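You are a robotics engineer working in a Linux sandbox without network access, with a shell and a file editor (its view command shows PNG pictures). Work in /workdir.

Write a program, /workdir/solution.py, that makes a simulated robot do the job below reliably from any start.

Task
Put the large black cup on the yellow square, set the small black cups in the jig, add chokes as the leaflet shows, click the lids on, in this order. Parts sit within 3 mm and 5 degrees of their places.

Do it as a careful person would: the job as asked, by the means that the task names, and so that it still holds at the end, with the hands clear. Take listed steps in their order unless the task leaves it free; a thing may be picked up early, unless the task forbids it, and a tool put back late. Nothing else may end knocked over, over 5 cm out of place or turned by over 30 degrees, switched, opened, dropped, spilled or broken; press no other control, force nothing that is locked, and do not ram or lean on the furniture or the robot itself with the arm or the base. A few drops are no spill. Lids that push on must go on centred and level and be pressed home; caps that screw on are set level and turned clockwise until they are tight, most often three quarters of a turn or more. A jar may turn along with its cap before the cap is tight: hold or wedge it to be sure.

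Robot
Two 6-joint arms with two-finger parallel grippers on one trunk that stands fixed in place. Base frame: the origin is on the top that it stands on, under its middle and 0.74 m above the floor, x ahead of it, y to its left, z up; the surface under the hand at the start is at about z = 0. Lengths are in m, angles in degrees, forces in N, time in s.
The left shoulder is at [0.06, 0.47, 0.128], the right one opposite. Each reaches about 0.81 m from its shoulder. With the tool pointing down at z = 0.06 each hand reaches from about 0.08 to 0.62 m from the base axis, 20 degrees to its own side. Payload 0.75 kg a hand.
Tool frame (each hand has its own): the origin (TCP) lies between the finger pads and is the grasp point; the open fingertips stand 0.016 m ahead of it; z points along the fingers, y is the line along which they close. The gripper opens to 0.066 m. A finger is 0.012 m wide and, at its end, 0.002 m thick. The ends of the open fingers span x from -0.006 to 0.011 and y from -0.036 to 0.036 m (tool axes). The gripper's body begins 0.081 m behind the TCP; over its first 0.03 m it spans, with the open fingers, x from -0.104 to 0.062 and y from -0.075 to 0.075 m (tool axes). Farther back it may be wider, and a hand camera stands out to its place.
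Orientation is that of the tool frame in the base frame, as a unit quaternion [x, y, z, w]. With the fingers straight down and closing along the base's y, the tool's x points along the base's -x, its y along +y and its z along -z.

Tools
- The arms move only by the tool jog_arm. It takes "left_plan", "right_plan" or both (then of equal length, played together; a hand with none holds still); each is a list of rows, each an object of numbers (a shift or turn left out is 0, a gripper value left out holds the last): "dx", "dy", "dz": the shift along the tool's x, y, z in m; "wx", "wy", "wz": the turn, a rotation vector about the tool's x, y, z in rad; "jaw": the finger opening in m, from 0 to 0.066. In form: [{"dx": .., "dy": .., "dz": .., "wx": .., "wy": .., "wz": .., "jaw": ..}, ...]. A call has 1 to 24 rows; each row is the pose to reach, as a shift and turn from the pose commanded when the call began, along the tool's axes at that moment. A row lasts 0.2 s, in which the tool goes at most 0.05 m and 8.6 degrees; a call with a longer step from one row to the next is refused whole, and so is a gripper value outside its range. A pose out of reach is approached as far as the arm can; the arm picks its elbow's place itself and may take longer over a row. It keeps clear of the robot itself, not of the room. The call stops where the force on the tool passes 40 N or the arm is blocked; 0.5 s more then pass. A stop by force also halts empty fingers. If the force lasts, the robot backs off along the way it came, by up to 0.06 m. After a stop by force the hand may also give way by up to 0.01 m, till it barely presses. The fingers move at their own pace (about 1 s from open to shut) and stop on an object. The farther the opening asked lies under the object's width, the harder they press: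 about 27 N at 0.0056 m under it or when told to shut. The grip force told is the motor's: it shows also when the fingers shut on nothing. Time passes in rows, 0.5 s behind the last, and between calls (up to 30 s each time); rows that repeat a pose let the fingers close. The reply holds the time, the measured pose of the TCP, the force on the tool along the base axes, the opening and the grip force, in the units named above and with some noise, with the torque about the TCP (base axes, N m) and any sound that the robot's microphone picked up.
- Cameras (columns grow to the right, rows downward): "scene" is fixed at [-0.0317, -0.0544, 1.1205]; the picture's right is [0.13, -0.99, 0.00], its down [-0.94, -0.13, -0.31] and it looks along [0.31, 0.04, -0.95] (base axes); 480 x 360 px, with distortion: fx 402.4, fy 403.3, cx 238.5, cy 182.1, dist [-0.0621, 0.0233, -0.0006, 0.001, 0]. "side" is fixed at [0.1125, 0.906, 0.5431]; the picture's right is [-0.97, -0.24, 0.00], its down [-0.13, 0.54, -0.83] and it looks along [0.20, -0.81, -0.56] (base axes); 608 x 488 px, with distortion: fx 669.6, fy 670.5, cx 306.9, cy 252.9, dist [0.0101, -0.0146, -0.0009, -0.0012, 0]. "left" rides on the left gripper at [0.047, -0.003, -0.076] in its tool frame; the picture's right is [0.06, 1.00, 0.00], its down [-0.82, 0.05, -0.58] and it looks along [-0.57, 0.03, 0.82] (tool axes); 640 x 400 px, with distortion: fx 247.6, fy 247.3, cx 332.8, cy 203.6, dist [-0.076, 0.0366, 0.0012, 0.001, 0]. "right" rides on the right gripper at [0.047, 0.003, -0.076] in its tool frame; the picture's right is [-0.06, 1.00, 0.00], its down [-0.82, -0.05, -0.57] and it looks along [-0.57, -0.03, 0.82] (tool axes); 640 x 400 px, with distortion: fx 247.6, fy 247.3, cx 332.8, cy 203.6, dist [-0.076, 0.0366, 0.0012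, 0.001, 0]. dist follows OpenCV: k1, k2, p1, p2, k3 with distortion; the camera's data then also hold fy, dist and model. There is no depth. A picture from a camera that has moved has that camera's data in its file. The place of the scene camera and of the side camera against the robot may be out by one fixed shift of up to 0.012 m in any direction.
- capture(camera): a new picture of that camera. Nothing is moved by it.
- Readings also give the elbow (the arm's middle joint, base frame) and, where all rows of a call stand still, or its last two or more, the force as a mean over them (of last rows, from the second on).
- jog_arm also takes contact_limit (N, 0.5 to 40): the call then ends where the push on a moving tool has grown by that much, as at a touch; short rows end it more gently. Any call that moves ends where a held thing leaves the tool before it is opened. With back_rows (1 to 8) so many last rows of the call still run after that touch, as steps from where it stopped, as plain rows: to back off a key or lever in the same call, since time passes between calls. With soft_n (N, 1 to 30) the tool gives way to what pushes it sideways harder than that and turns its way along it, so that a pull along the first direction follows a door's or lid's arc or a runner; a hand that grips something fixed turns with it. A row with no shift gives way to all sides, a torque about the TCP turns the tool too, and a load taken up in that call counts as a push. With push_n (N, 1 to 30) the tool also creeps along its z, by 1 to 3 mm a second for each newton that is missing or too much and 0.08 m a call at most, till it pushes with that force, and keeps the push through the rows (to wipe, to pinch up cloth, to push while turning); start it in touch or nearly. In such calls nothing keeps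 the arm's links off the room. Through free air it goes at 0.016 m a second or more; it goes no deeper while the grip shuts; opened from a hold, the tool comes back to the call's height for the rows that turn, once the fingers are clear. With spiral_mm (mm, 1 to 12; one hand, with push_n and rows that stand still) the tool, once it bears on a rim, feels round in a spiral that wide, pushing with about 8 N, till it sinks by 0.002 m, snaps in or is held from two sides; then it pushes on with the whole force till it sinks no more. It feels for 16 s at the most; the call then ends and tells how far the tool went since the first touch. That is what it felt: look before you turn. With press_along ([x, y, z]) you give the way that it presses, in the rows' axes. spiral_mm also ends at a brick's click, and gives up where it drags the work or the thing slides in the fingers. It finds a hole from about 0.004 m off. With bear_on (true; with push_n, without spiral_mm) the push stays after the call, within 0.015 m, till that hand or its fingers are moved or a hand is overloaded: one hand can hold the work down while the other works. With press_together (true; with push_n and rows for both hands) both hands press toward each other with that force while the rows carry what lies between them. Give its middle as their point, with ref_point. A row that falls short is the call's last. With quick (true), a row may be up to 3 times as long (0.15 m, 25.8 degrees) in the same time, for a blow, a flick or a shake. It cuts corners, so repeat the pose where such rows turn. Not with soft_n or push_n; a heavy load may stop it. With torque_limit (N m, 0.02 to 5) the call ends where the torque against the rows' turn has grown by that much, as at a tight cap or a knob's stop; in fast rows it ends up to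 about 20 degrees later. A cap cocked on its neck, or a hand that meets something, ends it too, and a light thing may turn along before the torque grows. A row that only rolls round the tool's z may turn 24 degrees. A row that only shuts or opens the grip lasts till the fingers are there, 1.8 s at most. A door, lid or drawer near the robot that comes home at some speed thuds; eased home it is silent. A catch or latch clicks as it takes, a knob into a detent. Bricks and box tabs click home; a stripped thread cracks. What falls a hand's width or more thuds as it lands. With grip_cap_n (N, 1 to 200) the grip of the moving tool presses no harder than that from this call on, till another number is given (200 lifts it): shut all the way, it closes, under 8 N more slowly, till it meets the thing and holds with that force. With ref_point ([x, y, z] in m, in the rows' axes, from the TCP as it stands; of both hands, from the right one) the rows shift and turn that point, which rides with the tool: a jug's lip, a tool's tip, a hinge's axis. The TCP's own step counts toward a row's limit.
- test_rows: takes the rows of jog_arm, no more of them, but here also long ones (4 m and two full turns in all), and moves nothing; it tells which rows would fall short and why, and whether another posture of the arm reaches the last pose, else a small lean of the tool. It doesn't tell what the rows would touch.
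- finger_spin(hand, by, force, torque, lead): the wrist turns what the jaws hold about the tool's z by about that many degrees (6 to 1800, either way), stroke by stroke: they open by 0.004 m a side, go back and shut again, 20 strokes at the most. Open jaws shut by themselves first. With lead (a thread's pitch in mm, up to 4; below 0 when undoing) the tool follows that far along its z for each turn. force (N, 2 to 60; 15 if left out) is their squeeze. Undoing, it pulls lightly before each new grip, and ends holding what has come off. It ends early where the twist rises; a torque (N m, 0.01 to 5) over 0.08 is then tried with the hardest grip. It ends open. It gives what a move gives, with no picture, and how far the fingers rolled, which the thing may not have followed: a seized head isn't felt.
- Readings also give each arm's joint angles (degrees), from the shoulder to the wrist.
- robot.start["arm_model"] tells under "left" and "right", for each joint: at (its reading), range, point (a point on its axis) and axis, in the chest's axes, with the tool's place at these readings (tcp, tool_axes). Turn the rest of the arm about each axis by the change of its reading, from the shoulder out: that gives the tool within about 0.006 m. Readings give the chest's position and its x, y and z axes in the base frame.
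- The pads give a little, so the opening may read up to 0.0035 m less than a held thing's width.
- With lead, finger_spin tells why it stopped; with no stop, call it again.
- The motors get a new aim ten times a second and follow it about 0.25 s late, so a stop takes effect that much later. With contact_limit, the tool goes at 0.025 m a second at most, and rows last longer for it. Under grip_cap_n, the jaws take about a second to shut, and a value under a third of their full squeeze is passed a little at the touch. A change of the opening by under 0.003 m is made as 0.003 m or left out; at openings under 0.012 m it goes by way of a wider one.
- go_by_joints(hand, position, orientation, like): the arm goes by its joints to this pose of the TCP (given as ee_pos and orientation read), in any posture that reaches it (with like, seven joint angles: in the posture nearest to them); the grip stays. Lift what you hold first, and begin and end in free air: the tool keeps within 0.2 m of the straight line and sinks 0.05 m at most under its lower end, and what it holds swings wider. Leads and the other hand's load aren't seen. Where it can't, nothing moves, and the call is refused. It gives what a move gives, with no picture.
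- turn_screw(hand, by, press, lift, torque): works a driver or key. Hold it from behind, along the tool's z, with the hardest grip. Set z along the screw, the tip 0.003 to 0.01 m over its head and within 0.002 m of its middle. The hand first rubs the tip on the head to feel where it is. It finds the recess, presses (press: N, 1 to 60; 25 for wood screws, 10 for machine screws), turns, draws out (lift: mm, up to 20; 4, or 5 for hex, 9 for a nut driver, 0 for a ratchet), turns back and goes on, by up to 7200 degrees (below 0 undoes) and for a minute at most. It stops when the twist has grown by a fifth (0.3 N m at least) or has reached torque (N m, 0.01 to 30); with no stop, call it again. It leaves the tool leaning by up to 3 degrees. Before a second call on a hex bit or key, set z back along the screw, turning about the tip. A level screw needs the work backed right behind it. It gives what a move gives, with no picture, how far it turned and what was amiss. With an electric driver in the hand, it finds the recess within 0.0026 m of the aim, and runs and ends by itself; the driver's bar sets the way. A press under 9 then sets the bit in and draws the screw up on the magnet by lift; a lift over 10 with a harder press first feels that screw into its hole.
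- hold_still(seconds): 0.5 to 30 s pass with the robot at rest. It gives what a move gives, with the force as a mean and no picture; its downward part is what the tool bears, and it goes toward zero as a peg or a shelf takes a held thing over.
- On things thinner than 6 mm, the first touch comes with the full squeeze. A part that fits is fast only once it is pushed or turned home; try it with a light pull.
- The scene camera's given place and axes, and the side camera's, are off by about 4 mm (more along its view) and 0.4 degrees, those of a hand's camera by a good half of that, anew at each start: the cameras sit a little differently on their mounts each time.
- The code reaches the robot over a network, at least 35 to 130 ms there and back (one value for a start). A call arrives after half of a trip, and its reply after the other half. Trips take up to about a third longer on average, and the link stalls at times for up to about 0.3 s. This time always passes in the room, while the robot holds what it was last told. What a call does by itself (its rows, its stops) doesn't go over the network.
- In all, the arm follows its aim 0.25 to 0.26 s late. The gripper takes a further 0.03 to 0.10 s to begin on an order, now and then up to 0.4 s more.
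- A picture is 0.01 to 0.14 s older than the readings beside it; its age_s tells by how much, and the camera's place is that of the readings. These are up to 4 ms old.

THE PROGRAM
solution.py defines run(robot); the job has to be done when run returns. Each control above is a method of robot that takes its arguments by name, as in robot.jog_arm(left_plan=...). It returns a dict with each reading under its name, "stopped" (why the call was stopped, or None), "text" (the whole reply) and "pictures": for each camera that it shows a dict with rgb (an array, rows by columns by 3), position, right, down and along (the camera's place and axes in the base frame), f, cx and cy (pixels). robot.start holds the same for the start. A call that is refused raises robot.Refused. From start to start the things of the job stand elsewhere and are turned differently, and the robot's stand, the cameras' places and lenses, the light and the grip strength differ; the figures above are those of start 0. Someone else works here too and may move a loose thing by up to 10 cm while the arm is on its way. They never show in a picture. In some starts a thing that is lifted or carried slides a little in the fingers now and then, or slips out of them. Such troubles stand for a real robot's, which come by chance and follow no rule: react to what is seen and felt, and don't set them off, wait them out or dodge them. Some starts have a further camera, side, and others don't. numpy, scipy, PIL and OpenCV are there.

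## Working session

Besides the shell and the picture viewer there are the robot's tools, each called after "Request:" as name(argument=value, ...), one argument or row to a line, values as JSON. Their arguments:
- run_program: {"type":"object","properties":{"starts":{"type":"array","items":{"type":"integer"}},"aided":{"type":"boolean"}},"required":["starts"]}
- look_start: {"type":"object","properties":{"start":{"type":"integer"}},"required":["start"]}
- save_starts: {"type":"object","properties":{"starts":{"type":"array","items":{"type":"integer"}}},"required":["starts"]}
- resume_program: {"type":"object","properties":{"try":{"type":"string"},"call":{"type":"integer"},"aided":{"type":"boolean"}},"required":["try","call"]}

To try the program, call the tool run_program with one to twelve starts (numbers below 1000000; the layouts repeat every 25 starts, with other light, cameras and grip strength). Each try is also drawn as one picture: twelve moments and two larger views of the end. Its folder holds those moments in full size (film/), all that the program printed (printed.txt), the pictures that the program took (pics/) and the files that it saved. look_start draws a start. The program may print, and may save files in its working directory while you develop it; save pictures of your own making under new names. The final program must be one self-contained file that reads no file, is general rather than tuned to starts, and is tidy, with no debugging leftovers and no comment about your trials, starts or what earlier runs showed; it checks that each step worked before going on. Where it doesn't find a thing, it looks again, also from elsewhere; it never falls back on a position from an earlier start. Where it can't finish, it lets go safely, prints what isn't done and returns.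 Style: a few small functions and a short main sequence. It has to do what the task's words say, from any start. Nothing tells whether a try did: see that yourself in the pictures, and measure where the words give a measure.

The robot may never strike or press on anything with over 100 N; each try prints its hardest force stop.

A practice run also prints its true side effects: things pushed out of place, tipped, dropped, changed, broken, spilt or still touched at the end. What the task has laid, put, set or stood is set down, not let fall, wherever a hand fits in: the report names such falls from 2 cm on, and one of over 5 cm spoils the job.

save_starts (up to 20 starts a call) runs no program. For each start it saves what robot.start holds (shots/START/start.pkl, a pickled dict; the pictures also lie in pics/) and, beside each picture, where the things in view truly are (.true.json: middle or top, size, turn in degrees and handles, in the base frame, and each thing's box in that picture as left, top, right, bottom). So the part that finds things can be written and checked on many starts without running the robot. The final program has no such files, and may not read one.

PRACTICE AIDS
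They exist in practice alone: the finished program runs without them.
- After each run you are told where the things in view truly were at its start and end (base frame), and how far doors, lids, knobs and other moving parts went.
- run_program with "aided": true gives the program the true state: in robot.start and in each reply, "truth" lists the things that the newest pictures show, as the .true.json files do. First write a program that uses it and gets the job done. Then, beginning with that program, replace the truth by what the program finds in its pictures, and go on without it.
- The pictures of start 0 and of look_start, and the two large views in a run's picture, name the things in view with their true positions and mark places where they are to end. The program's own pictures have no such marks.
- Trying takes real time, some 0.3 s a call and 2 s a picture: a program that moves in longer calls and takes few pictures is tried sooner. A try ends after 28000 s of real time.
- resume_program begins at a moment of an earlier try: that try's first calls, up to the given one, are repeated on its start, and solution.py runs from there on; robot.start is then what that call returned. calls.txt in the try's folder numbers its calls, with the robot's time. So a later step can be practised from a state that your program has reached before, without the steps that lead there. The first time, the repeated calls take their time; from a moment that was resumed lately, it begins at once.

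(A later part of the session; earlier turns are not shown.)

```bash
cd /workdir && cat solution.py
```

```text
"""Pot four chokes: the large cup goes on its square, then cups, chokes and lids go into the jig.

The arms are soft and read a few degrees wrong, so each is first calibrated on the jig, and every
grasp and every insertion is measured with the camera of the hand that does it.
"""
from dataclasses import dataclass
from itertools import product

import cv2
import numpy as np
from scipy.ndimage import map_coordinates
from scipy.optimize import least_squares
from scipy.spatial.transform import Rotation

RAD = np.pi / 180


class Trouble(Exception):
    """A step did not work; the caller may look again and retry."""


# ---------------------------------------------------------------- geometry

SHOULDER = {"left": np.array([0.06, 0.47, 0.128]), "right": np.array([0.06, -0.47, 0.128])}
UPPER_ARM, FOREARM, HAND = 0.30585, 0.3, 0.1998
OPEN = 0.066                                                        # the fingers' widest opening
TIP_CORNERS = np.array([(-0.002, 0, 0.016), (0.01, 0, 0.016)])      # of the fingertips, in the tool frame
TIPS = TIP_CORNERS.mean(0)


def frame(rot=np.eye(3), at=(0, 0, 0)):
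    pose = np.eye(4)
    pose[:3, :3], pose[:3, 3] = rot, at
    return pose


def shift(x=0.0, y=0.0, z=0.0):
    return frame(at=(x, y, z))


def turn(axis, angle):
    pose, (i, j) = np.eye(4), {"x": (1, 2), "y": (2, 0), "z": (0, 1)}[axis]
    pose[i, i] = pose[j, j] = np.cos(angle)
    pose[j, i], pose[i, j] = np.sin(angle), -np.sin(angle)
    return pose


def inv(pose):
    return frame(pose[:3, :3].T, -pose[:3, :3].T @ pose[:3, 3])


def apply(pose, points):
    return np.asarray(points) @ pose[:3, :3].T + pose[:3, 3]


def twist(six):
    """The pose of a shift and a rotation vector."""
    return frame(cv2.Rodrigues(np.array(six[3:], float))[0], six[:3])


def untwist(pose):
    return np.r_[pose[:3, 3], Rotation.from_matrix(pose[:3, :3]).as_rotvec()]


def apart(one, other):
    """Level distance between two poses."""
    return np.linalg.norm(one[:2, 3] - other[:2, 3])


def circle(radius, z, count=48):
    angle = np.arange(count) * 2 * np.pi / count
    return np.c_[radius * np.cos(angle), radius * np.sin(angle), np.full(count, z)]


def grid(xs, ys, zs=(0.0,)):
    return np.stack(np.meshgrid(xs, ys, zs), -1).reshape(-1, 3)


def links(side, q):
    """Frames at the elbow, the wrist and the tool for six joint angles."""
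    elbow = frame(at=SHOULDER[side]) @ turn("z", q[0]) @ turn("y", q[1]) @ shift(z=UPPER_ARM) @ turn("y", q[2])
    wrist = elbow @ shift(z=FOREARM) @ turn("z", q[3]) @ turn("y", q[4])
    return elbow, wrist, wrist @ turn("z", q[5]) @ shift(z=HAND)


def forward(side, q):
    return links(side, q)[2]


def joints(side, pose, least_bend=0.0):
    """Joint angles for a tool pose, elbow up; where it is out of reach, the nearest to it."""
    wrist = pose[:3, 3] - HAND * pose[:3, 2] - SHOULDER[side]
    far = np.linalg.norm(wrist)
    bend = np.arccos(np.clip((far**2 - UPPER_ARM**2 - FOREARM**2) / (2 * UPPER_ARM * FOREARM), -1, np.cos(least_bend)))
    lean = np.arccos(wrist[2] / far) - np.arctan2(FOREARM * np.sin(bend), UPPER_ARM + FOREARM * np.cos(bend))
    waist = np.arctan2(wrist[1], wrist[0])
    m = (turn("z", waist) @ turn("y", lean + bend))[:3, :3].T @ pose[:3, :3]
    return np.array([waist, lean, bend, np.arctan2(m[1, 2], m[0, 2]), np.arccos(np.clip(m[2, 2], -1, 1)),
                     np.arctan2(m[2, 1], -m[2, 0])])


def facing(yaw, tilt=0.0):
    """Fingers down, camera looking toward yaw, the tips tilted that way about the closing axis."""
    return turn("z", yaw) @ turn("y", np.pi - tilt)


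def bearing(side, pose):
    return np.arctan2(pose[1, 3] - SHOULDER[side][1], pose[0, 3] - SHOULDER[side][0])


# ---------------------------------------------------------------- pictures

TABLE = grid(np.arange(-0.04, 0.7, 0.005), np.arange(-0.74, 0.74, 0.005))
HUES = {"red": 5, "yellow": 43, "green": 110, "blue": 245}


def camera_pose(picture):
    axes = np.array([picture["right"], picture["down"], picture["along"]]).T
    return frame(Rotation.from_matrix(axes).as_matrix(), picture["position"])


def sample(image, pixels):
    """The image's values at pixels; NaN outside it."""
    return map_coordinates(image, [pixels[..., 1], pixels[..., 0]], order=1, cval=np.nan)


def ramp(values, low, high):
    return np.clip((values - low) / (high - low), 0, 1)


class View:
    """A picture with its lens and its pose, scaled so that the table is a neutral grey of 1."""

    def __init__(self, picture, pose, hidden=()):
        self.pose, self.rgb = pose, picture["rgb"].astype(np.float32)
        self.focal = np.array([picture["f"], picture.get("fy", picture["f"])])
        self.middle = np.array([picture["cx"], picture["cy"]])
        self.dist = np.array(picture.get("dist", np.zeros(5)), float)
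        for outline in hidden:
            cv2.fillConvexPoly(self.rgb, cv2.convexHull(self.pixels(outline).astype(np.int32)), (np.nan,) * 3)
        self.rgb /= self.table_colour()
        self.grey, self.chroma = self.rgb.mean(2), np.ptp(self.rgb, axis=2)

    def table_colour(self):
        """The usual plain colour in those parts of the picture that should show the table."""
        pixels = np.unique(self.pixels(TABLE[::3]) // 16, axis=0) * 16
        colours = np.stack([sample(self.rgb[..., k], pixels) for k in range(3)], -1)
        shown = np.isfinite(colours[:, 0])
        colours = colours[shown] if shown.sum() > 10 else self.rgb[:100].reshape(-1, 3)
        grey = colours.mean(1)
        plain = (np.ptp(colours, axis=1) < 0.35 * grey) & (grey > 0.6 * np.median(grey))
        return np.median(colours[plain] if plain.any() else colours, 0) + 1

    def pixels(self, points):
        """Where points of the base frame show in the picture."""
        local = (np.asarray(points) - self.pose[:3, 3]) @ self.pose[:3, :3]
        x, y = np.moveaxis(np.clip(local[..., :2] / np.maximum(local[..., 2:], 1e-3), -3, 3), -1, 0)
        k1, k2, p1, p2, k3 = self.dist
        r2 = x * x + y * y
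        grow = 1 + r2 * (k1 + r2 * (k2 + r2 * k3))
        return self.middle + self.focal * np.stack([x * grow + 2 * p1 * x * y + p2 * (r2 + 2 * x * x),
                                                    y * grow + 2 * p2 * x * y + p1 * (r2 + 2 * y * y)], -1)

    def shows(self, points):
        return np.isfinite(sample(self.grey, self.pixels(points)))

    def colours(self, points):
        pixels = self.pixels(points)
        return np.stack([sample(self.rgb[..., k], pixels) for k in range(3)], -1)

    def colour_name(self, points):
        """The nearest of the four colours to the mean colour at these points."""
        mean = np.nansum(self.colours(points), 0).astype(np.float32)
        hue = cv2.cvtColor(mean[None, None], cv2.COLOR_RGB2HSV)[0, 0, 0]
        return min(HUES, key=lambda name: abs((hue - HUES[name] + 180) % 360 - 180))

    def tint(self, colour):
        r, g, b = np.moveaxis(self.rgb, 2, 0)
        if colour == "yellow":
            return np.minimum(r, g) - b
        main, one, other = {"red": (r, g, b), "green": (g, r, b), "blue": (b, r, g)}[colour]
        return main - np.maximum(one, other)

    def paint(self, kind):
        """From 0 to 1, how much each pixel looks black, pitch black, white, cream, vivid or yellow."""
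        light = self.grey + 0.15
        vivid = self.chroma / light
        if kind == "black":
            return ramp(self.grey, 0.62, 0.35) * ramp(self.chroma, 0.2, 0.1)
        if kind == "pitch":
            return ramp(self.grey, 0.42, 0.25) * ramp(self.chroma, 0.2, 0.1)
        if kind == "white":
            return ramp(self.grey, 1.15, 1.45) * ramp(vivid, 0.5, 0.3)
        if kind == "cream":
            return ramp(self.tint("yellow") / light, 0.05, 0.13) * ramp(vivid, 0.65, 0.45) * ramp(self.grey, 0.5, 0.8)
        if kind == "vivid":
            cool = np.maximum(self.rgb[..., 1] - self.rgb[..., 0], self.rgb[..., 2] - self.rgb[..., 1]) / light
            return np.maximum(ramp(vivid, 0.35, 0.55), ramp(vivid, 0.13, 0.25) * ramp(cool, 0.0, 0.08))
        return ramp(self.tint("yellow") / light, 0.3, 0.6)

    def match(self, image, inside, outside, places, shown=0.8):
        """At each place, how well the image covers a pattern's inside points and spares its outside ones.

        Each outside point comes with alternatives; a share of the pattern, at least shown, must be in view.
        """
        def mean(values):
            seen = np.isfinite(values)
            return np.where(seen.mean(1) > shown, np.nansum(values, 1) / np.maximum(seen.sum(1), 1), np.nan)
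        score = mean(sample(image, self.pixels(places[:, None] + inside)))
        likely = score > 0.3
        score[likely] -= 1.6 * mean(sample(image, self.pixels(places[likely, None, None] + outside)).min(2))
        return np.nan_to_num(score)

    def best_match(self, image, inside, outside, places, yaws):
        """The best score of a pattern over places and turns, and its pose there."""
        turns = [turn("z", yaw) for yaw in yaws]
        scores = np.array([self.match(image, apply(t, inside), apply(t, outside)[:, None], places, 0.6) for t in turns])
        row, column = np.unravel_index(scores.argmax(), scores.shape)
        return scores.max(), frame(at=places[column]) @ turns[row]

    def edges(self, image, pose, points, along, outward, reach, least):
        """Near each point of a model's edge, where the image falls most toward the outward side.

        Gives the points at which it falls by at least so much, the pixels found for them and the edge's normals.
        """
        pixels = self.pixels(apply(pose, points))
        tangent = self.pixels(apply(pose, points + 1e-4 * along)) - pixels
        normals = tangent[:, ::-1] * (1, -1) / (np.linalg.norm(tangent, axis=1, keepdims=True) + 1e-12)
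        normals *= np.sign(((self.pixels(apply(pose, points + 1e-4 * outward)) - pixels) * normals).sum(1))[:, None]
        steps = np.arange(-reach - 2, reach + 2.01, 0.5)
        profile = sample(image, pixels[:, None] + steps[:, None] * normals[:, None])
        fall = np.nan_to_num(profile[:, :-4] - profile[:, 4:])
        best = np.argmax(fall[:, 1:-1], 1) + 1
        before, peak, after = (fall[np.arange(len(fall)), best + k] for k in (-1, 0, 1))
        curve = np.minimum(before - 2 * peak + after, -1e-6)
        off = steps[best + 2] + np.clip(0.25 * (before - after) / curve, -0.5, 0.5)
        ok = (peak > least) & (peak >= before) & (peak >= after)
        return points[ok], (pixels + off[:, None] * normals)[ok], normals[ok]

    def fit(self, guess, measure, doubt, reaches, slack=1.0):
        """Move a model until its edges lie on the picture's.

        measure(pose, reach) gives a list of edges; each row of doubt is a shift and turn by which the guess may be off.
        Gives the pose and the edges that agree with it within slack pixels.
        """
        move = np.zeros(6)
        for reach in reaches:
            points, found, normals = map(np.concatenate, zip(*measure(guess @ twist(move @ doubt), reach)))

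            def misses(trial):
                return ((self.pixels(apply(guess @ twist(trial @ doubt), points)) - found) * normals).sum(1) / slack
            for _ in range(4):
                miss = misses(move)
                slope = np.array([misses(move + 1e-3 * unit) - miss for unit in np.eye(6)]).T / 1e-3
                weight = 1 / (1 + (miss / (0.15 + 0.15 * reach))**2)
                move -= np.linalg.solve(slope.T * weight @ slope + np.eye(6), slope.T * weight @ miss + move)
        good = abs(misses(move)) < 1
        return guess @ twist(move @ doubt), (points[good], found[good], normals[good])


# ---------------------------------------------------------------- the things of the job

# Doubts about a part's pose, as rows of shifts and turns.
ON_TABLE = np.diag((0.006, 0.006, 0.0015, 0.005, 0.005, 0))
GRIPPED = np.diag((0.003, 0.003, 0.0005, 0.005, 0.005, 0))
IN_NEST = np.diag((0.002, 0.002, 0.004, 0.03, 0.03, 0))


def in_hand(grip):
    """A held part may slide between the pads and pivot about the line along which they close."""
    x, y, z, pads = inv(grip)[:3].T
    return np.array([np.r_[0.002 * x, 0, 0, 0], np.r_[0.003 * z, 0, 0, 0], 4 * RAD * np.r_[np.cross(pads, y), y],
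                     np.r_[0.0005 * y, 0, 0, 0], 0.5 * RAD * np.r_[np.cross(pads, x), x], np.zeros(6)])


@dataclass(frozen=True)
class Shape:
    """A kind of round part, with its origin in the middle of its foot."""
    name: str
    radius: float
    height: float
    face: float         # height of the face that shows from above
    paint: str
    rings: tuple        # round edges: radius, height, facing up (1) or down (-1) or seen all round (0), outward sign
    tips: float         # height of the fingertips in a grip
    span: float         # opening in a grip
    wide: float         # opening on the way down
    aside: float = 0.0  # distance of the grip from the axis
    sure: float = 0.58  # the share of its outline that confirms it

    def top(self):
        """Points on the face that shows from above."""
        return np.vstack([circle(0.6 * self.radius, self.face, 7), circle(0.82 * self.radius, self.face, 11)])

    def spots(self, view, places, least=0.6, shown=0.8):
        """Poses at which such a part seems to stand, the clearest first."""
        outside = np.stack([circle(self.radius + 0.007, z, 16) for z in (0, self.face)], 1)
        scores = view.match(view.paint(self.paint), self.top(), outside, places, shown)
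        found = []
        while len(scores) and scores.max() > least:
            near = np.linalg.norm(places - places[scores.argmax()], axis=1) < 1.6 * self.radius
            found.append(frame(at=places[near & (scores > scores.max() - 0.04)].mean(0)))
            scores[near] = 0
        return found

    def contrast(self, view, guess):
        """An image that falls from the part to its surroundings."""
        if self.paint == "cream":
            own = np.ma.median(np.ma.masked_invalid(view.colours(apply(guess, self.top()))), 0).filled(1.5)
            ratio = np.log((view.rgb + 0.15) / (own + 0.15))
            return -np.tanh(np.hypot(0.5 * ratio.mean(2), 4.3 * ratio.std(2)))      # shade counts less than hue
        return view.chroma if self.paint == "vivid" else -np.sqrt(view.grey + 0.02)

    def outline(self, view, pose):
        """The points of the round edges that show in the view, with the outward direction at each."""
        eye, radial, rows = apply(inv(pose), view.pose[:3, 3]), circle(1, 0, 64), []
        for radius, z, cap, sign in self.rings:
            points = circle(radius, z, 64)
            on_outline = cap * (eye[2] - z) * ((eye - points) * radial).sum(1) <= 0
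            rows.append(np.c_[points, sign * radial][on_outline & view.shows(apply(pose, points))])
        return np.hsplit(np.vstack(rows), 2)

    def fit(self, view, guess, doubt):
        """The part's pose in this view, and the share of its outline that agrees with it."""
< truncated lines 325-936 >
...          for spot in shape.spots(view, places, 0.5):
                part = Part(shape, spot, view.colour_name(apply(spot, shape.top())) if shape is CHOKE else "")
                if self.plausible(view, part):
                    pose, share = shape.fit(view, spot, ON_TABLE)
                    if share > shape.sure:
                        part.pose = frame(at=(*pose[:2, 3], 0))
                        self.loose.append(part)

    def take_stock(self):
        """Search until every part and the square are accounted for, or all lookouts are tried."""
        kinds = [(LARGE_CUP, ""), (CUP, ""), (LID, "")] + [(CHOKE, colour) for colour in HUES]
        views = self.sweep()
        while self.square is None or any(self.missing(*kind) > 0 for kind in kinds):
            view = next(views, None)
            if view is None:
                self.ghosts = []
                return
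            self.notice(view)


# ---------------------------------------------------------------- handling

# Heights of a part's foot over the jig's plate:
# where it enters, where the fingers bring it, how much higher will do, and where it ends.
SEATS = {CUP: (0.0113, 0.0, 0.003, 0.0), CHOKE: (0.036, 0.027, 0.0055, 0.004), LID: (0.036, 0.031, 0.0035, 0.03)}


def upright(pose):
    return frame(at=pose[:3, 3]) @ turn("z", np.arctan2(pose[1, 0], pose[0, 0]))


def locate(cell, part, view, within):
    """Measure where a loose part stands. If it has gone, note what the view shows instead and raise Trouble."""
    shape, steps = part.shape, np.arange(-within, within + 1e-6, 0.002)
    guesses = [part.pose] + shape.spots(view, part.pose[:3, 3] + grid(steps, steps), 0.3, 0.4)[:1]
    pose, share = max((shape.fit(view, guess, ON_TABLE) for guess in guesses), key=lambda fit: fit[1])
    if share < 0.8 * shape.sure or (part.colour and part.colour != view.colour_name(apply(pose, shape.top()))):
        cell.loose.remove(part)
        cell.ghosts.append(part)
        cell.notice(view)
        raise Trouble(f"the {part} is not where it was")
    part.pose = frame(at=pose[:3, 3])


def check_grip(arm, view):
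    """Make sure that the part is in the fingers, and measure it anew if it has slid in them."""
    shape, doubt = arm.held.shape, in_hand(arm.grip)
    if not arm.holds():
        raise Trouble(f"the {arm.held} is not in the fingers")
    kept = shape.fit(view, arm.pose @ arm.grip, 0.03 * doubt)[1]
    pose, share = shape.fit(view, arm.pose @ arm.grip, doubt)
    if share > max(kept + 0.2, 0.55):
        arm.grip = inv(arm.pose) @ pose


def pick(cell, arm, part, hold):
    """Come down on a part in stages, looking each time, and grip it; hold is the tool's pose in the part's frame."""
    shape, over = part.shape, part.shape.height - part.shape.tips
    arm.tried.append(joints(arm.side, part.pose @ hold))
    cell.travel(arm, shift(z=over + 0.06) @ part.pose @ hold, shape.wide)
    for rise, within in ((over + 0.014, 0.03), (0, 0.006)):
        locate(cell, part, arm.look(), within)
        arm.glide(shift(z=rise) @ part.pose @ hold)
    if shape is not LARGE_CUP:
        locate(cell, part, arm.look(), 0.004)
    if arm.settle(apply(part.pose @ hold, TIPS)) > 0.004:
        raise Trouble(f"the fingers do not get to the {part}")
    cell.loose.remove(part)
    arm.held, arm.grip = part, inv(arm.pose) @ part.pose
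    arm.set_jaw(0.0)
    if not arm.holds():
        raise Trouble(f"the fingers missed the {part}")
    if shape is LARGE_CUP:
        arm.grip = inv(hold)
        arm.grip[1, 3] *= 0.93      # held by its rim, its foot swings toward the fingers
    else:
        pose, share = shape.fit(arm.look(), arm.pose @ arm.grip, GRIPPED)
        if share > 0.4:
            arm.grip = inv(arm.pose) @ pose
    arm.glide(shift(z=0.02) @ arm.pose)


def bring(cell, arm, goal, entry, refit):
    """Carry the held part to just over its goal, which refit(view) measures anew; gives that goal."""
    cell.travel(arm, shift(z=entry + 0.03) @ goal @ inv(arm.grip))
    for _ in range(3):
        view, grip = arm.look(), arm.grip
        check_grip(arm, view)
        goal = refit(view)
        if arm.grip is grip and (arm.pose @ grip)[2, 3] < goal[2, 3] + entry + 0.018:
            break
        hover = arm.reach(joints(arm.side, goal @ inv(arm.grip)), arm.grip[:3, 3], goal[:3, 3] + (0, 0, entry + 0.01))
        arm.run([arm.q, hover], 0.01)
    return goal


def let_go(arm):
    """Open the fingers and rise clear of the part."""
    part = arm.held
    part.pose = upright(arm.pose @ arm.grip)
    arm.ease()
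    arm.set_jaw(part.shape.span + 0.014)
    arm.held = None
    arm.glide(shift(z=part.shape.height - part.shape.tips + 0.025) @ arm.pose, 0.01)


def set_down(cell, arm, goal):
    """Stand the held part on the table."""
    part = arm.held
    entry = 0.002 + 0.08 * part.shape.aside
    bring(cell, arm, goal, entry, lambda view: goal)
    arm.lower(goal[:3, 3], entry, 0.02)
    let_go(arm)
    part.pose = frame(at=(*part.pose[:2, 3], 0))
    cell.loose.append(part)


def carry(cell, part, move):
    """Move a part from one place on the table to another."""
    hold = inv(part.pose) @ move.take
    pick(cell, move.arm, part, hold)
    set_down(cell, move.arm, move.leave @ inv(hold))


def local_nest(cell, view, colour):
    """A nest's pose as this view shows it."""
    pose, edges = cell.jig.fit(view, (0.003, 0.003, 0.002, 0.005, 0.005, 0.008), (8, 5, 3, 2))
    return cell.jig.nest(colour, pose if len(edges[0]) > 25 else None)


def click(arm):
    """Press the held lid ever harder until it snaps home."""
    q, arm.heard = arm.q, ""
    for force in range(9, 43, 3):
        arm.press(q, force)
        if "snap" in arm.heard:
            return True
    return False


def seated(cell, view, part, colour):
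    """Whether the view shows the part in the middle of a nest, level and all the way down."""
    nest = local_nest(cell, view, colour) @ shift(z=SEATS[part.shape][3])
    pose, share = part.shape.fit(view, nest, IN_NEST)
    off = untwist(inv(nest) @ pose)
    return share > 0.4 and np.linalg.norm(off[:2]) < 0.008 and off[2] < 0.004 and np.linalg.norm(off[3:5]) < 5 * RAD


def insert(cell, arm, colour, tool):
    """Put the held part into a nest; the tool pose tells which way round."""
    part = arm.held
    entry, rest, slack, end = SEATS[part.shape]
    seat = inv(cell.jig.nest(colour)) @ upright(tool @ arm.grip)
    seat[:3, 3] = 0, 0, rest
    for _ in range(2):
        goal = bring(cell, arm, cell.jig.nest(colour) @ seat, entry - rest,
                     lambda view: local_nest(cell, view, colour) @ seat)
        arm.heard = ""
        beyond = 0.005
        if part.shape is CHOKE:     # the fingertips would stick in the cup's mouth, so they stop over its rim
            beyond = rest + apply(inv(arm.grip), TIP_CORNERS)[:, 2].min() - CUP.height - 0.0015
        arm.lower(goal[:3, 3], entry - rest, beyond, slack)
        check_grip(arm, arm.look())
        off = untwist(inv(goal) @ arm.pose @ arm.grip)
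        if off[2] < slack and (part.shape is not LID or "snap" in arm.heard or click(arm)):
            break
        arm.glide(shift(z=entry - off[2] - rest + 0.015) @ arm.pose)
    else:
        raise Trouble(f"the {part} does not go into the {colour} nest")
    let_go(arm)
    part.pose = cell.jig.nest(colour) @ shift(z=end)
    cell.stacks[colour].append(part)
    if not (seated(cell, arm.look(), part, colour) or seated(cell, cell.look_at(arm, part.pose, 0.17), part, colour)):
        cell.stacks[colour].remove(part)
        raise Trouble(f"the {part} is not seated in the {colour} nest")


def free_spots(cell, shape, near):
    """Clear places on the table that both arms reach well, the best first."""
    places = TABLE[::3][cell.free(TABLE[::3], shape.radius + 0.04) & (TABLE[::3, 0] > shape.radius)]
    reach = np.max([np.linalg.norm(places[:, :2] - shoulder[:2], axis=1) for shoulder in SHOULDER.values()], 0)
    order = np.argsort(reach + 0.2 * np.linalg.norm(places - near[:3, 3], axis=1))
    return [frame(at=place) for place in places[order[:400:20]]]


def relay(cell, part, move, goal, obstacles):
    """Where a move is hard, bring the part to a clear place from which it is easier; tells whether it did."""
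    for spot in free_spots(cell, part.shape, part.pose) if move.cost > HARD else ():
        first = plan_move(cell.arms, part.shape, part.pose, spot, obstacles)
        gain = move.cost - first.cost
        if gain > 2 and gain > 2 + plan_move(cell.arms, part.shape, spot, goal, obstacles).cost:
            carry(cell, part, first)
            return True
    if move.arm is None:
        raise Trouble(f"the {part} is out of reach")
    return False


def recover(cell, arm):
    """Lift a hand clear; put back what it still holds, or look for what it has lost."""
    lost = arm.held if arm.held and not arm.holds() else None
    if lost:
        arm.set_jaw(lost.shape.wide)
        arm.held = None
    if arm.pose[2, 3] < 0.16:
        arm.ease()
        arm.glide(shift(z=0.05) @ arm.pose)
    arm.fix_aim()
    if lost:
        cell.notice(cell.look_at(arm, frame(at=(*(arm.pose @ arm.grip)[:2, 3], lost.shape.height)), 0.2))
    elif arm.held:
        spots = free_spots(cell, arm.held.shape, arm.pose)
        tool = min((best_turn(arm, spot, inv(arm.grip), arm.held.shape, cell.obstacles()) for spot in spots),
                   key=lambda option: option[0])[1]
        if tool is None:
            raise Trouble(f"there is no room for the {arm.held}")
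        set_down(cell, arm, upright(tool @ arm.grip))
    arm.upset = False


# ---------------------------------------------------------------- the job

HARD = 4        # the cost above which a move may be better made in two


def measure_large_cup(cell, arm, cup):
    """The way from the large cup to the middle of the square; both from one picture, once they are close."""
    view = cell.look_at(arm, cell.square, 0.36)
    square, edges = fit_square(view, cell.square, (0.01, 0.01, 0.002, 0.003, 0.003, 0.1), (12, 8, 5, 3, 2))
    if len(edges[0]) < 30:
        cell.square = None
        raise Trouble("the yellow square is not where it seemed")
    cell.square = frame(at=(*square[:2, 3], 0)) @ turn("z", untwist(square)[5])
    if apart(cup.pose, square) > 0.04:
        view = cell.look_at(arm, cup.pose @ shift(z=LARGE_CUP.height), 0.22)
    locate(cell, cup, view, 0.04)
    return (square - cup.pose)[:2, 3]


def place_large_cup(cell, tolerance):
    """One go at the large cup; true once it stands in the middle of the square.

    It hangs askew from its rim, so it is set down anew by one and the same grip, allowing for how far off it landed.
    """
    cell.take_stock()
    cup = next((part for part in cell.loose if part.shape is LARGE_CUP), None)
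    if cup is None or cell.square is None:
        raise Trouble("the large cup or its square is not to be seen")
    arm = cell.nearest_arm(cell.square)
    way = measure_large_cup(cell, arm, cup)
    move = plan_move([arm], LARGE_CUP, cup.pose, cell.square, cell.obstacles(cup))
    if np.linalg.norm(way) > 0.04 or move.arm is None:
        if not relay(cell, cup, move, cell.square, cell.obstacles(cup)):
            carry(cell, cup, move)
        return False
    hold, goal = inv(cup.pose) @ move.take, cup.pose
    for go in range(5):
        if np.linalg.norm(way) < tolerance:
            return True
        goal = shift(*way * (1 if go < 2 else 0.6)) @ goal
        pick(cell, arm, cup, hold)
        set_down(cell, arm, goal)
        way = measure_large_cup(cell, arm, cup)
    return False


def search_nest(cell, shape, colour):
    """A part that is not on the table may have dropped into its nest; true if it is home. A lid is taken up again."""
    part = Part(shape, cell.jig.nest(colour) @ shift(z=SEATS[shape][3]), colour if shape is CHOKE else "")
    view = cell.look_at(cell.nearest_arm(part.pose), part.pose, 0.17)
    if shape is LID and shape.spots(view, part.pose[None, :3, 3], 0.3):
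        cell.loose.append(Part(LID, part.pose @ shift(z=0.003)))
    elif shape is not LID and seated(cell, view, part, colour):
        cell.stacks[colour].append(part)
        return True
    raise Trouble(f"no {shape.name} for the {colour} nest is on the table")


def fill_nest(cell, shape, colour):
    """One go at the next part for a nest; true once it is in."""
    cell.take_stock()
    parts = [part for part in cell.loose if part.shape is shape and part.colour in ("", colour)]
    if not parts:
        return search_nest(cell, shape, colour)
    goal = cell.jig.nest(colour) @ shift(z=SEATS[shape][1])
    moves = [plan_move(cell.arms, shape, part.pose, goal, cell.obstacles(part, colour)) for part in parts]
    move, part = min(zip(moves, parts), key=lambda option: option[0].cost)
    if relay(cell, part, move, goal, cell.obstacles(part, colour)):
        return False
    pick(cell, move.arm, part, inv(part.pose) @ move.take)
    insert(cell, move.arm, colour, move.leave)
    return True


def clear_hands(cell):
    for arm in cell.arms:
        cell.park(arm)
    return True


def get_bearings(cell):
    """Find the jig and calibrate the arms on it."""
    clear_hands(cell)
    cell.find_fixtures()
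    cell.calibrate()
    return True


def persist(cell, step, *details):
    """Repeat a step, getting clear after any trouble, until it tells that it is done; false if it never does."""
    for arm in cell.arms:
        arm.tried = []
    for _ in range(8):
        try:
            for arm in sorted(cell.arms, key=lambda arm: arm.held is not None):
                if arm.upset:
                    recover(cell, arm)
            if step(cell, *details):
                return True
        except (Trouble, ValueError, cell.robot.Refused) as why:
            print("Trouble:", why)
            for arm in cell.arms:
                arm.upset = True
    return False


def hardest_first(cell, shape):
    """The nests, those farthest from the parts of this shape first."""
    places = [part.pose[:3, 3] for part in cell.loose if part.shape is shape] or [np.zeros(3)]
    return sorted(cell.jig.nests, key=lambda colour: -apart(cell.jig.nest(colour), frame(at=np.mean(places, 0))))


def job(cell):
    """Do the steps in their order, as far as they succeed; gives what is left undone."""
    if not (persist(cell, get_bearings) and persist(cell, place_large_cup, 0.0016)):
        return "the large cup on its square, and all that follows"
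    for shape in (CUP, CHOKE, LID):
        for colour in hardest_first(cell, shape):
            if not persist(cell, fill_nest, shape, colour):
                return f"the {shape.name} for the {colour} nest, and all that follows"
    if not persist(cell, place_large_cup, 0.0028):
        return "the large cup, which has left the middle of its square"
    return None


def run(robot):
    cell = Cell(robot)
    undone = job(cell)
    persist(cell, clear_hands)
    print(f"Not done: {undone}." if undone else "Done.")
```

```bash
cd /workdir && sed -n 320,640p solution.py
```

```text
            rows.append(np.c_[points, sign * radial][on_outline & view.shows(apply(pose, points))])
        return np.hsplit(np.vstack(rows), 2)

    def fit(self, view, guess, doubt):
        """The part's pose in this view, and the share of its outline that agrees with it."""
        image, least = self.contrast(view, guess), 0.05
        pixel = np.linalg.norm(apply(guess, (0, 0, self.face)) - view.pose[:3, 3]) / view.focal[0]
        across = np.linspace(-1, 1, 13)
        for scale in (1.5, 0.5):
            trials = scale * grid(across, across, across[::2])
            moves = (trials @ doubt[:3])[:, None]
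            points, outward = self.outline(view, guess)
            moved = points + moves[..., :3] + np.cross(moves[..., 3:], points)
            step = outward * max(pixel, scale * abs(doubt[0]).max() / 10)
            inner, outer = (sample(image, view.pixels(apply(guess, moved + sign * step))) for sign in (-1, 1))
            votes = np.nan_to_num(np.clip((inner - outer) / (3 * least), 0, 1)).sum(1)
            guess = guess @ twist(moves[np.argmax(votes - 2 * (trials**2).sum(1)), 0])

        def measure(pose, reach):
            points, outward = self.outline(view, pose)
            return [view.edges(image, pose, points, np.cross((0, 0, 1), outward), outward, reach, least)]
        pose, edges = view.fit(guess, measure, doubt, (3, 2, 2), 1.5 if self.paint == "vivid" else 1.0)
        return pose, len(edges[0]) / max(len(self.outline(view, pose)[0]), 24)


LARGE_CUP = Shape("large cup", 0.065, 0.125, 0.125, "pitch", ((0.0615, 0.125, 0, 1), (0.064, 0.125, 0, 1)),
                  tips=0.105, span=0.005, wide=0.03, aside=0.0628, sure=0.38)
CUP = Shape("small cup", 0.026, 0.036, 0.036, "black", ((0.026, 0.036, 0, 1), (0.0238, 0.036, -1, 1)),
            tips=0.021, span=0.0503, wide=OPEN, sure=0.5)
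CHOKE = Shape("choke", 0.0215, 0.022, 0.021, "vivid", ((0.0201, 0.0205, 1, 1), (0.0201, 0.0015, -1, 1)),
              tips=0.0105, span=0.042, wide=OPEN)
LID = Shape("lid", 0.026, 0.023, 0.009, "cream", ((0.026, 0.009, 1, 1), (0.026, 0.006, -1, 1), (0.0057, 0.023, 0, -1)),
            tips=0.012, span=0.0175, wide=0.045)


@dataclass(eq=False)
class Part:
    shape: Shape
    pose: np.ndarray
    colour: str = ""

    def __str__(self):
        return f"{self.colour} {self.shape.name}".strip()


PLATE_TOP, PLATE_HALF, NEST_PITCH = 0.0085, 0.1, 0.09
BAND_RADIUS, NEST_RADIUS, NEST_HEIGHT = 0.041, 0.0326, 0.0113


class Jig:
    """The jig's pose, with its origin on the plate, and its nests by colour."""

    def __init__(self, pose, nests):
        self.pose, self.nests = pose, nests

    @classmethod
    def find(cls, view):
        """The jig, where the view shows four bands of four colours; else None."""
        middles = grid((-NEST_PITCH / 2, NEST_PITCH / 2), (-NEST_PITCH / 2, NEST_PITCH / 2))
        band = circle(BAND_RADIUS - 0.004, 0, 12)
        image = cv2.dilate(view.paint("vivid"), np.ones((3, 3)))
        bands, floors = (np.vstack(middles[:, None] + scale * band) for scale in (1, 0.5))
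        places = TABLE[np.linalg.norm(TABLE[:, :2] - (0.3, 0), axis=1) < 0.3] + (0, 0, PLATE_TOP)
        score, pose = view.best_match(image, bands, floors, places, np.arange(-40, 41, 10) * RAD)
        nests = {view.colour_name(apply(pose, middle + band)): middle for middle in middles}
        return cls(pose, nests) if score > 0.5 and len(nests) == 4 else None

    def nest(self, colour, pose=None):
        return (self.pose if pose is None else pose) @ frame(at=self.nests[colour])

    def fit(self, view, doubt, reaches):
        """The jig's pose as this view shows it, from the edges of the coloured bands."""
        tints = {colour: view.tint(colour) for colour in self.nests}
        radial = circle(1, 0, 64)

        def measure(pose, reach):
            eye, edges = apply(inv(pose), view.pose[:3, 3]), []
            for colour, middle in self.nests.items():
                for radius, sign in ((BAND_RADIUS, 1), (NEST_RADIUS, -1))[:1 + (reach < 4)]:
                    over = radius * radial + (eye - middle - radius * radial) * NEST_HEIGHT / eye[2]
                    rays = radial[np.linalg.norm(over[:, :2], axis=1) > NEST_RADIUS + 0.002 + 0.001 * sign]
                    along = np.cross((0, 0, 1), rays)
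                    edge = view.edges(tints[colour], pose, middle + radius * rays, along, sign * rays, reach, 0.1)
                    lit = sample(view.grey, edge[1] + 3 * edge[2]) > 0.55
                    edges.append([column[lit] for column in edge])
            return edges
        return view.fit(self.pose, measure, np.diag(doubt), reaches)

    def slide(self, view, most):
        """Turn a view's pose so that the bands fall roughly where its picture has them."""
        slides = np.mgrid[-most:most + 1:2, -most:most + 1:2].reshape(2, -1).T
        score = 0
        for colour in self.nests:
            band = view.pixels(apply(self.nest(colour), circle(BAND_RADIUS - 0.003, 0, 24)))
            tint = cv2.GaussianBlur(np.clip(np.nan_to_num(view.tint(colour)), 0, 0.4), (0, 0), most / 30)
            score = score + np.nan_to_num(sample(tint, band + slides[:, None])).sum(1)
        middle = view.pixels(self.pose[:3, 3]) - view.middle
        rays = [np.r_[pixel / view.focal, 1] for pixel in (middle, middle + slides[np.argmax(score)])]
        view.pose = view.pose @ frame(Rotation.align_vectors(rays[:1], rays[1:])[0].as_matrix())


SQUARE_HALF = 0.094


def square_sides(half, count):
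    """Points round a square, and the directions along and out of its sides there."""
    side = np.c_[np.full(count, half), np.linspace(-0.85, 0.85, count) * half, np.zeros(count)]
    along, outward = np.tile((0, 1, 0), (count, 1)), np.tile((1, 0, 0), (count, 1))
    return [np.vstack([apply(turn("z", k * np.pi / 2), row) for k in range(4)]) for row in (side, along, outward)]


def spot_square(view):
    inside, outside = (square_sides(SQUARE_HALF + more, 5)[0] for more in (-0.015, 0.01))
    return view.best_match(view.paint("yellow"), inside, outside, TABLE[::3], np.arange(-40, 41, 10) * RAD)


def fit_square(view, guess, doubt, reaches):
    image = view.tint("yellow")
    return view.fit(guess, lambda pose, reach: [view.edges(image, pose, *square_sides(SQUARE_HALF, 30), reach, 0.35)],
                    np.diag(doubt), reaches)


LEAFLET_HALF, LEAFLET_DEPTH, LEAFLET_HEIGHT = 0.21, 0.193, 0.265


def leaflet_face(across, up):
    """Points on the leaflet, from the middle of its lower edge; it leans back along x."""
    return grid(up, across)[:, [0, 1, 0]] * (LEAFLET_DEPTH, LEAFLET_HALF, LEAFLET_HEIGHT)


def spot_leaflet(view):
    ends = grid((0.0, 0.02), (-LEAFLET_HALF - 0.02, LEAFLET_HALF + 0.02))
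    return view.best_match(cv2.dilate(view.paint("white"), np.ones((3, 3))),
                           leaflet_face(np.linspace(-0.95, 0.95, 9), (0.03, 0.4, 0.75)),
                           np.vstack([grid((-0.012,), np.linspace(-0.19, 0.19, 9)), ends]),
                           TABLE[TABLE[:, 0] > 0.35][::3], np.arange(-20, 21, 4) * RAD)


# ---------------------------------------------------------------- arms

CAMERA_PLACE = {"left": (0.047, -0.0028, -0.0757), "right": (0.047, 0.0028, -0.0757)}
JOINT_SIGNS = {"left": (-1, 1, 1, -1, 1, -1), "right": (1, 1, 1, 1, 1, 1)}
JOINT_ZEROS = (0, 11.21, -11.21, 0, -0.04, 0)           # the upper arm is cranked
STIFFNESS = np.array([43, 265, 227, 10, 37, 10])        # of the joints, in N m per rad
FINE = np.array([0.02, 1, 0.005, 1, 1, 0.1])            # their share in fine moves; waist and elbow stick and jump
FINGER = np.array([(0.014, -0.001, 0.018), (-0.002, -0.001, 0.018), (0.014, 0.003, 0.018), (-0.02, -0.001, -0.06),
                   (0.019, 0.026, -0.03), (0.019, 0.06, -0.04), (-0.02, 0.06, -0.06)])


def gravity(q):
    """How hard gravity turns each joint, on a scale where 1 is the arm stretched out level."""
    pitch = q[1] + q[2]
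    hand = np.sin(pitch + q[4] * np.cos(q[3]))
    outer = 0.8 * np.sin(pitch) + 0.2 * hand
    return np.array([0, 0.55 * np.sin(q[1]) + 0.45 * outer, outer, 0, hand, 0])


class Arm:
    """One arm. It learns its joints' sag and friction, and leads its aim by that much."""

    def __init__(self, robot, side):
        self.robot, self.side = robot, side
        self.offset = np.zeros(6)                       # true joint angle less its reading
        self.lead = RAD * np.array([[0, 0, 0, 0, 0, 0],                       # constant,
                                    [0, -1.4, -0.7, 0, -0.2, 0],              # times gravity,
                                    [0.28, 0.55, 0.44, 0.2, 0.15, 0.3]]).T    # times direction
        self.doubt = np.tile(np.diag([0.1, 0.4, 0.12])**2 * RAD**2, (6, 1, 1))
        self.way = np.zeros(6)                          # the direction in which each joint last turned
        self.held, self.grip = None, None               # the part in the fingers, and its pose in the tool frame
        self.heard = ""
        self.upset = True                               # whether it has to get clear and find its aim anew
        self.tried = []                                 # postures in which it has gripped for the present step
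        self.read(robot.start)
        self.aim = self.reading                         # commanded joint angles
        turned = inv(self.pose) @ camera_pose(robot.start["pictures"][side])
        self.mount = self.given_mount = frame(turned[:3, :3], CAMERA_PLACE[side])

    def read(self, reply):
        """Take the joint angles from a reply, sharpened by the finer reading of the tool's place."""
        self.angles = list(reply[self.side + "_joint angles"])
        q = RAD * (np.delete(self.angles, 2) * JOINT_SIGNS[self.side] + JOINT_ZEROS)
        slope = self.slope(q, np.zeros(3))
        miss = reply[self.side + "_ee_pos"] - forward(self.side, q)[:3, 3]
        self.reading = q + slope.T @ np.linalg.solve(slope @ slope.T + 0.02 * np.eye(3), miss)
        self.width = reply[self.side + "_width"]
        self.heard += str(reply.get("heard") or "")

    @property
    def q(self):
        return self.reading + self.offset

    @property
    def pose(self):
        return forward(self.side, self.q)

    def holds(self):
        """Whether the opening is that of a grip on the part that should be held."""
        return abs(self.width - self.held.shape.span) < min(0.004, 0.75 * self.held.shape.span)

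    def slope(self, q, point):
        """How a point of the tool frame moves with each joint."""
        places = np.array([apply(forward(self.side, q + 1e-4 * unit), point) for unit in np.eye(6)])
        return (places - apply(forward(self.side, q), point)).T / 1e-4

    def reach(self, q, point, place):
        """Joint angles near q that bring a point of the tool frame to a place, by the joints that move finely."""
        for _ in range(2):
            slope, miss = self.slope(q, point), place - apply(forward(self.side, q), point)
            q = q + FINE * (slope.T @ np.linalg.solve(slope * FINE @ slope.T, miss))
        return q

    def led(self, q, way):
        """The aim that brings the joints to q when they arrive turning this way."""
        return q - self.offset + (self.lead * np.c_[np.ones(6), gravity(q), way]).sum(1)

    def fix_aim(self):
        """Rows count from the commanded pose, so make that pose known by an absolute move on the spot."""
        aim = self.led(self.q, np.zeros(6))
        pose = forward(self.side, aim)
        self.read(self.robot.go_by_joints(hand=self.side, position=pose[:3, 3].tolist(), like=self.angles,
                                          orientation=Rotation.from_matrix(pose[:3, :3]).as_quat().tolist()))
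        self.aim, self.way = aim, np.zeros(6)

    def rows(self, path, step, angle):
        """How many rows each leg of a path of joint angles takes, at such a step and turn a row."""
        poses = [forward(self.side, q) for q in path]
        moves = np.array([untwist(inv(one) @ other) for one, other in zip(poses, poses[1:])]).reshape(-1, 2, 3)
        return (np.linalg.norm(moves, axis=2) / (step, angle)).max(1)

    def send(self, aims, jaw=None):
        """Play joint aims as rows, dividing long steps; a call that stops or falls short raises Trouble."""
        ends = [self.aim, *aims]
        aims = [aim for one, other, rows in zip(ends, ends[1:], self.rows(ends, 0.04, 7.5 * RAD))
                for aim in np.linspace(one, other, 2 + int(rows))[1:]]
        for first in range(0, len(aims), 24):
            back = inv(forward(self.side, self.aim))
            rows = [dict(zip(("dx", "dy", "dz", "wx", "wy", "wz"), untwist(back @ forward(self.side, aim)).tolist()),
                         **({} if jaw is None else {"jaw": jaw})) for aim in aims[first:first + 24]]
            reply = self.robot.jog_arm(**{self.side + "_plan": rows})
            self.read(reply)
            self.aim = aims[first:first + 24][-1]
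            if reply["stopped"] or "out of reach" in reply["text"]:
                self.aim = self.led(self.q, self.way)
                raise Trouble(f"the {self.side} arm stopped short: {reply['stopped'] or 'out of reach'}")

    def follow(self, path, jaw=None, learn=True):
        """Go through joint angles, one set a row."""
        last, aims = self.q, [self.aim]
        for q in path:
            moving = abs(q - last) > 0.07 * RAD
            self.way = np.where(moving, np.sign(q - last), self.way)
            last = np.where(moving, q, last)
            aims.append(np.where(moving, self.led(q, self.way), aims[-1]))
        self.send(aims[1:] + aims[-1:], jaw)
        if learn:
            terms = np.c_[np.ones(6), gravity(last), self.way]
            for j in np.flatnonzero(aims[-1] != aims[0]):
                self.doubt[j] += np.diag([0.05, 0, 0.02])**2 * RAD**2
                spread = self.doubt[j] @ terms[j]
                gain = spread / (terms[j] @ spread + (0.12 * RAD)**2)
                self.lead[j] += gain * np.clip(last[j] - self.q[j], -RAD, RAD)
                self.doubt[j] -= np.outer(gain, spread)

    def run(self, path, step=0.03, jaw=None):
        """Follow a finely given path of joint angles, easing in and out, by at most step a row."""
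        rows = np.r_[0, np.cumsum(self.rows(path, step, 5.5 * RAD) + 1e-6)]
        count = int(np.ceil(1.57 * rows[-1]))
        marks = rows[-1] * (0.5 - 0.5 * np.cos(np.pi * np.arange(1, count + 1) / count))
        self.follow(np.array([np.interp(marks, rows, angles) for angles in np.transpose(path)]).T, jaw)

    def glide(self, goal, step=0.015, jaw=None):
        """Go straight to a tool pose nearby."""
        start = self.pose
        move = untwist(inv(start) @ goal)
        self.run([joints(self.side, start @ twist(move * part), 15 * RAD) for part in np.linspace(0, 1, 12)], step, jaw)

    def settle(self, place):
        """Bring the fingertips to a place close by, in fine moves; gives how far off they stay."""
        for _ in range(3):
            if np.linalg.norm(apply(self.pose, TIPS) - place) > 0.0015:
                self.follow([self.reach(self.q, TIPS, place)])
        return np.linalg.norm(apply(self.pose, TIPS) - place)

    def lower(self, place, entry, beyond, near=np.inf):
        """Line the held part's foot up over the entry height, then sink it past its place until something bears it.

        While it is not yet near its place, the push may grow to a few newtons more.
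        """
        def step(height):
            self.follow([self.reach(self.q, self.grip[:3, 3], place + (0, 0, height))], learn=height > entry)
            return (self.pose @ self.grip)[:3, 3] - place - (0, 0, height)
        self.ease()
        step(entry + 0.006)
        for _ in range(4):
            if np.linalg.norm(step(entry + 0.003)[:2]) < 0.0006:
                break
        for height in np.linspace(entry, -beyond, 2 + int((entry + beyond) / 0.0025)):
            lag = step(height)[2]
            if lag > (0.0045 if height + lag < near else 0.01):
                break

    def press(self, q, force):
        """From the joint angles q, bear straight down on what is under the fingertips."""
        give = -force * self.slope(q, TIPS)[2] / STIFFNESS
        self.way = np.sign(give) * (abs(give) > 0.2 * RAD)
        goal = self.led(q, self.way) + give
        self.send(list(np.linspace(self.aim, goal, 4)[[1, 2, 3, 3]]))

    def ease(self):
        """Stay, but stop pushing."""
        self.way = np.zeros(6)
        self.send(list(np.linspace(self.aim, self.led(self.q, self.way), 5)[1:]))

    def set_jaw(self, jaw):
        self.send([self.aim] * 3, jaw)

    def outlines(self):
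        """Boxes round the foot, the upper arm, the forearm and the hand."""
        elbow, wrist, tool = links(self.side, self.q)
        cube = 0.035 * grid((-1, 1), (-1, 1), (-1, 1))
        ends = [SHOULDER[self.side] + cube, elbow[:3, 3] + 1.5 * cube, wrist[:3, 3] + cube]
```

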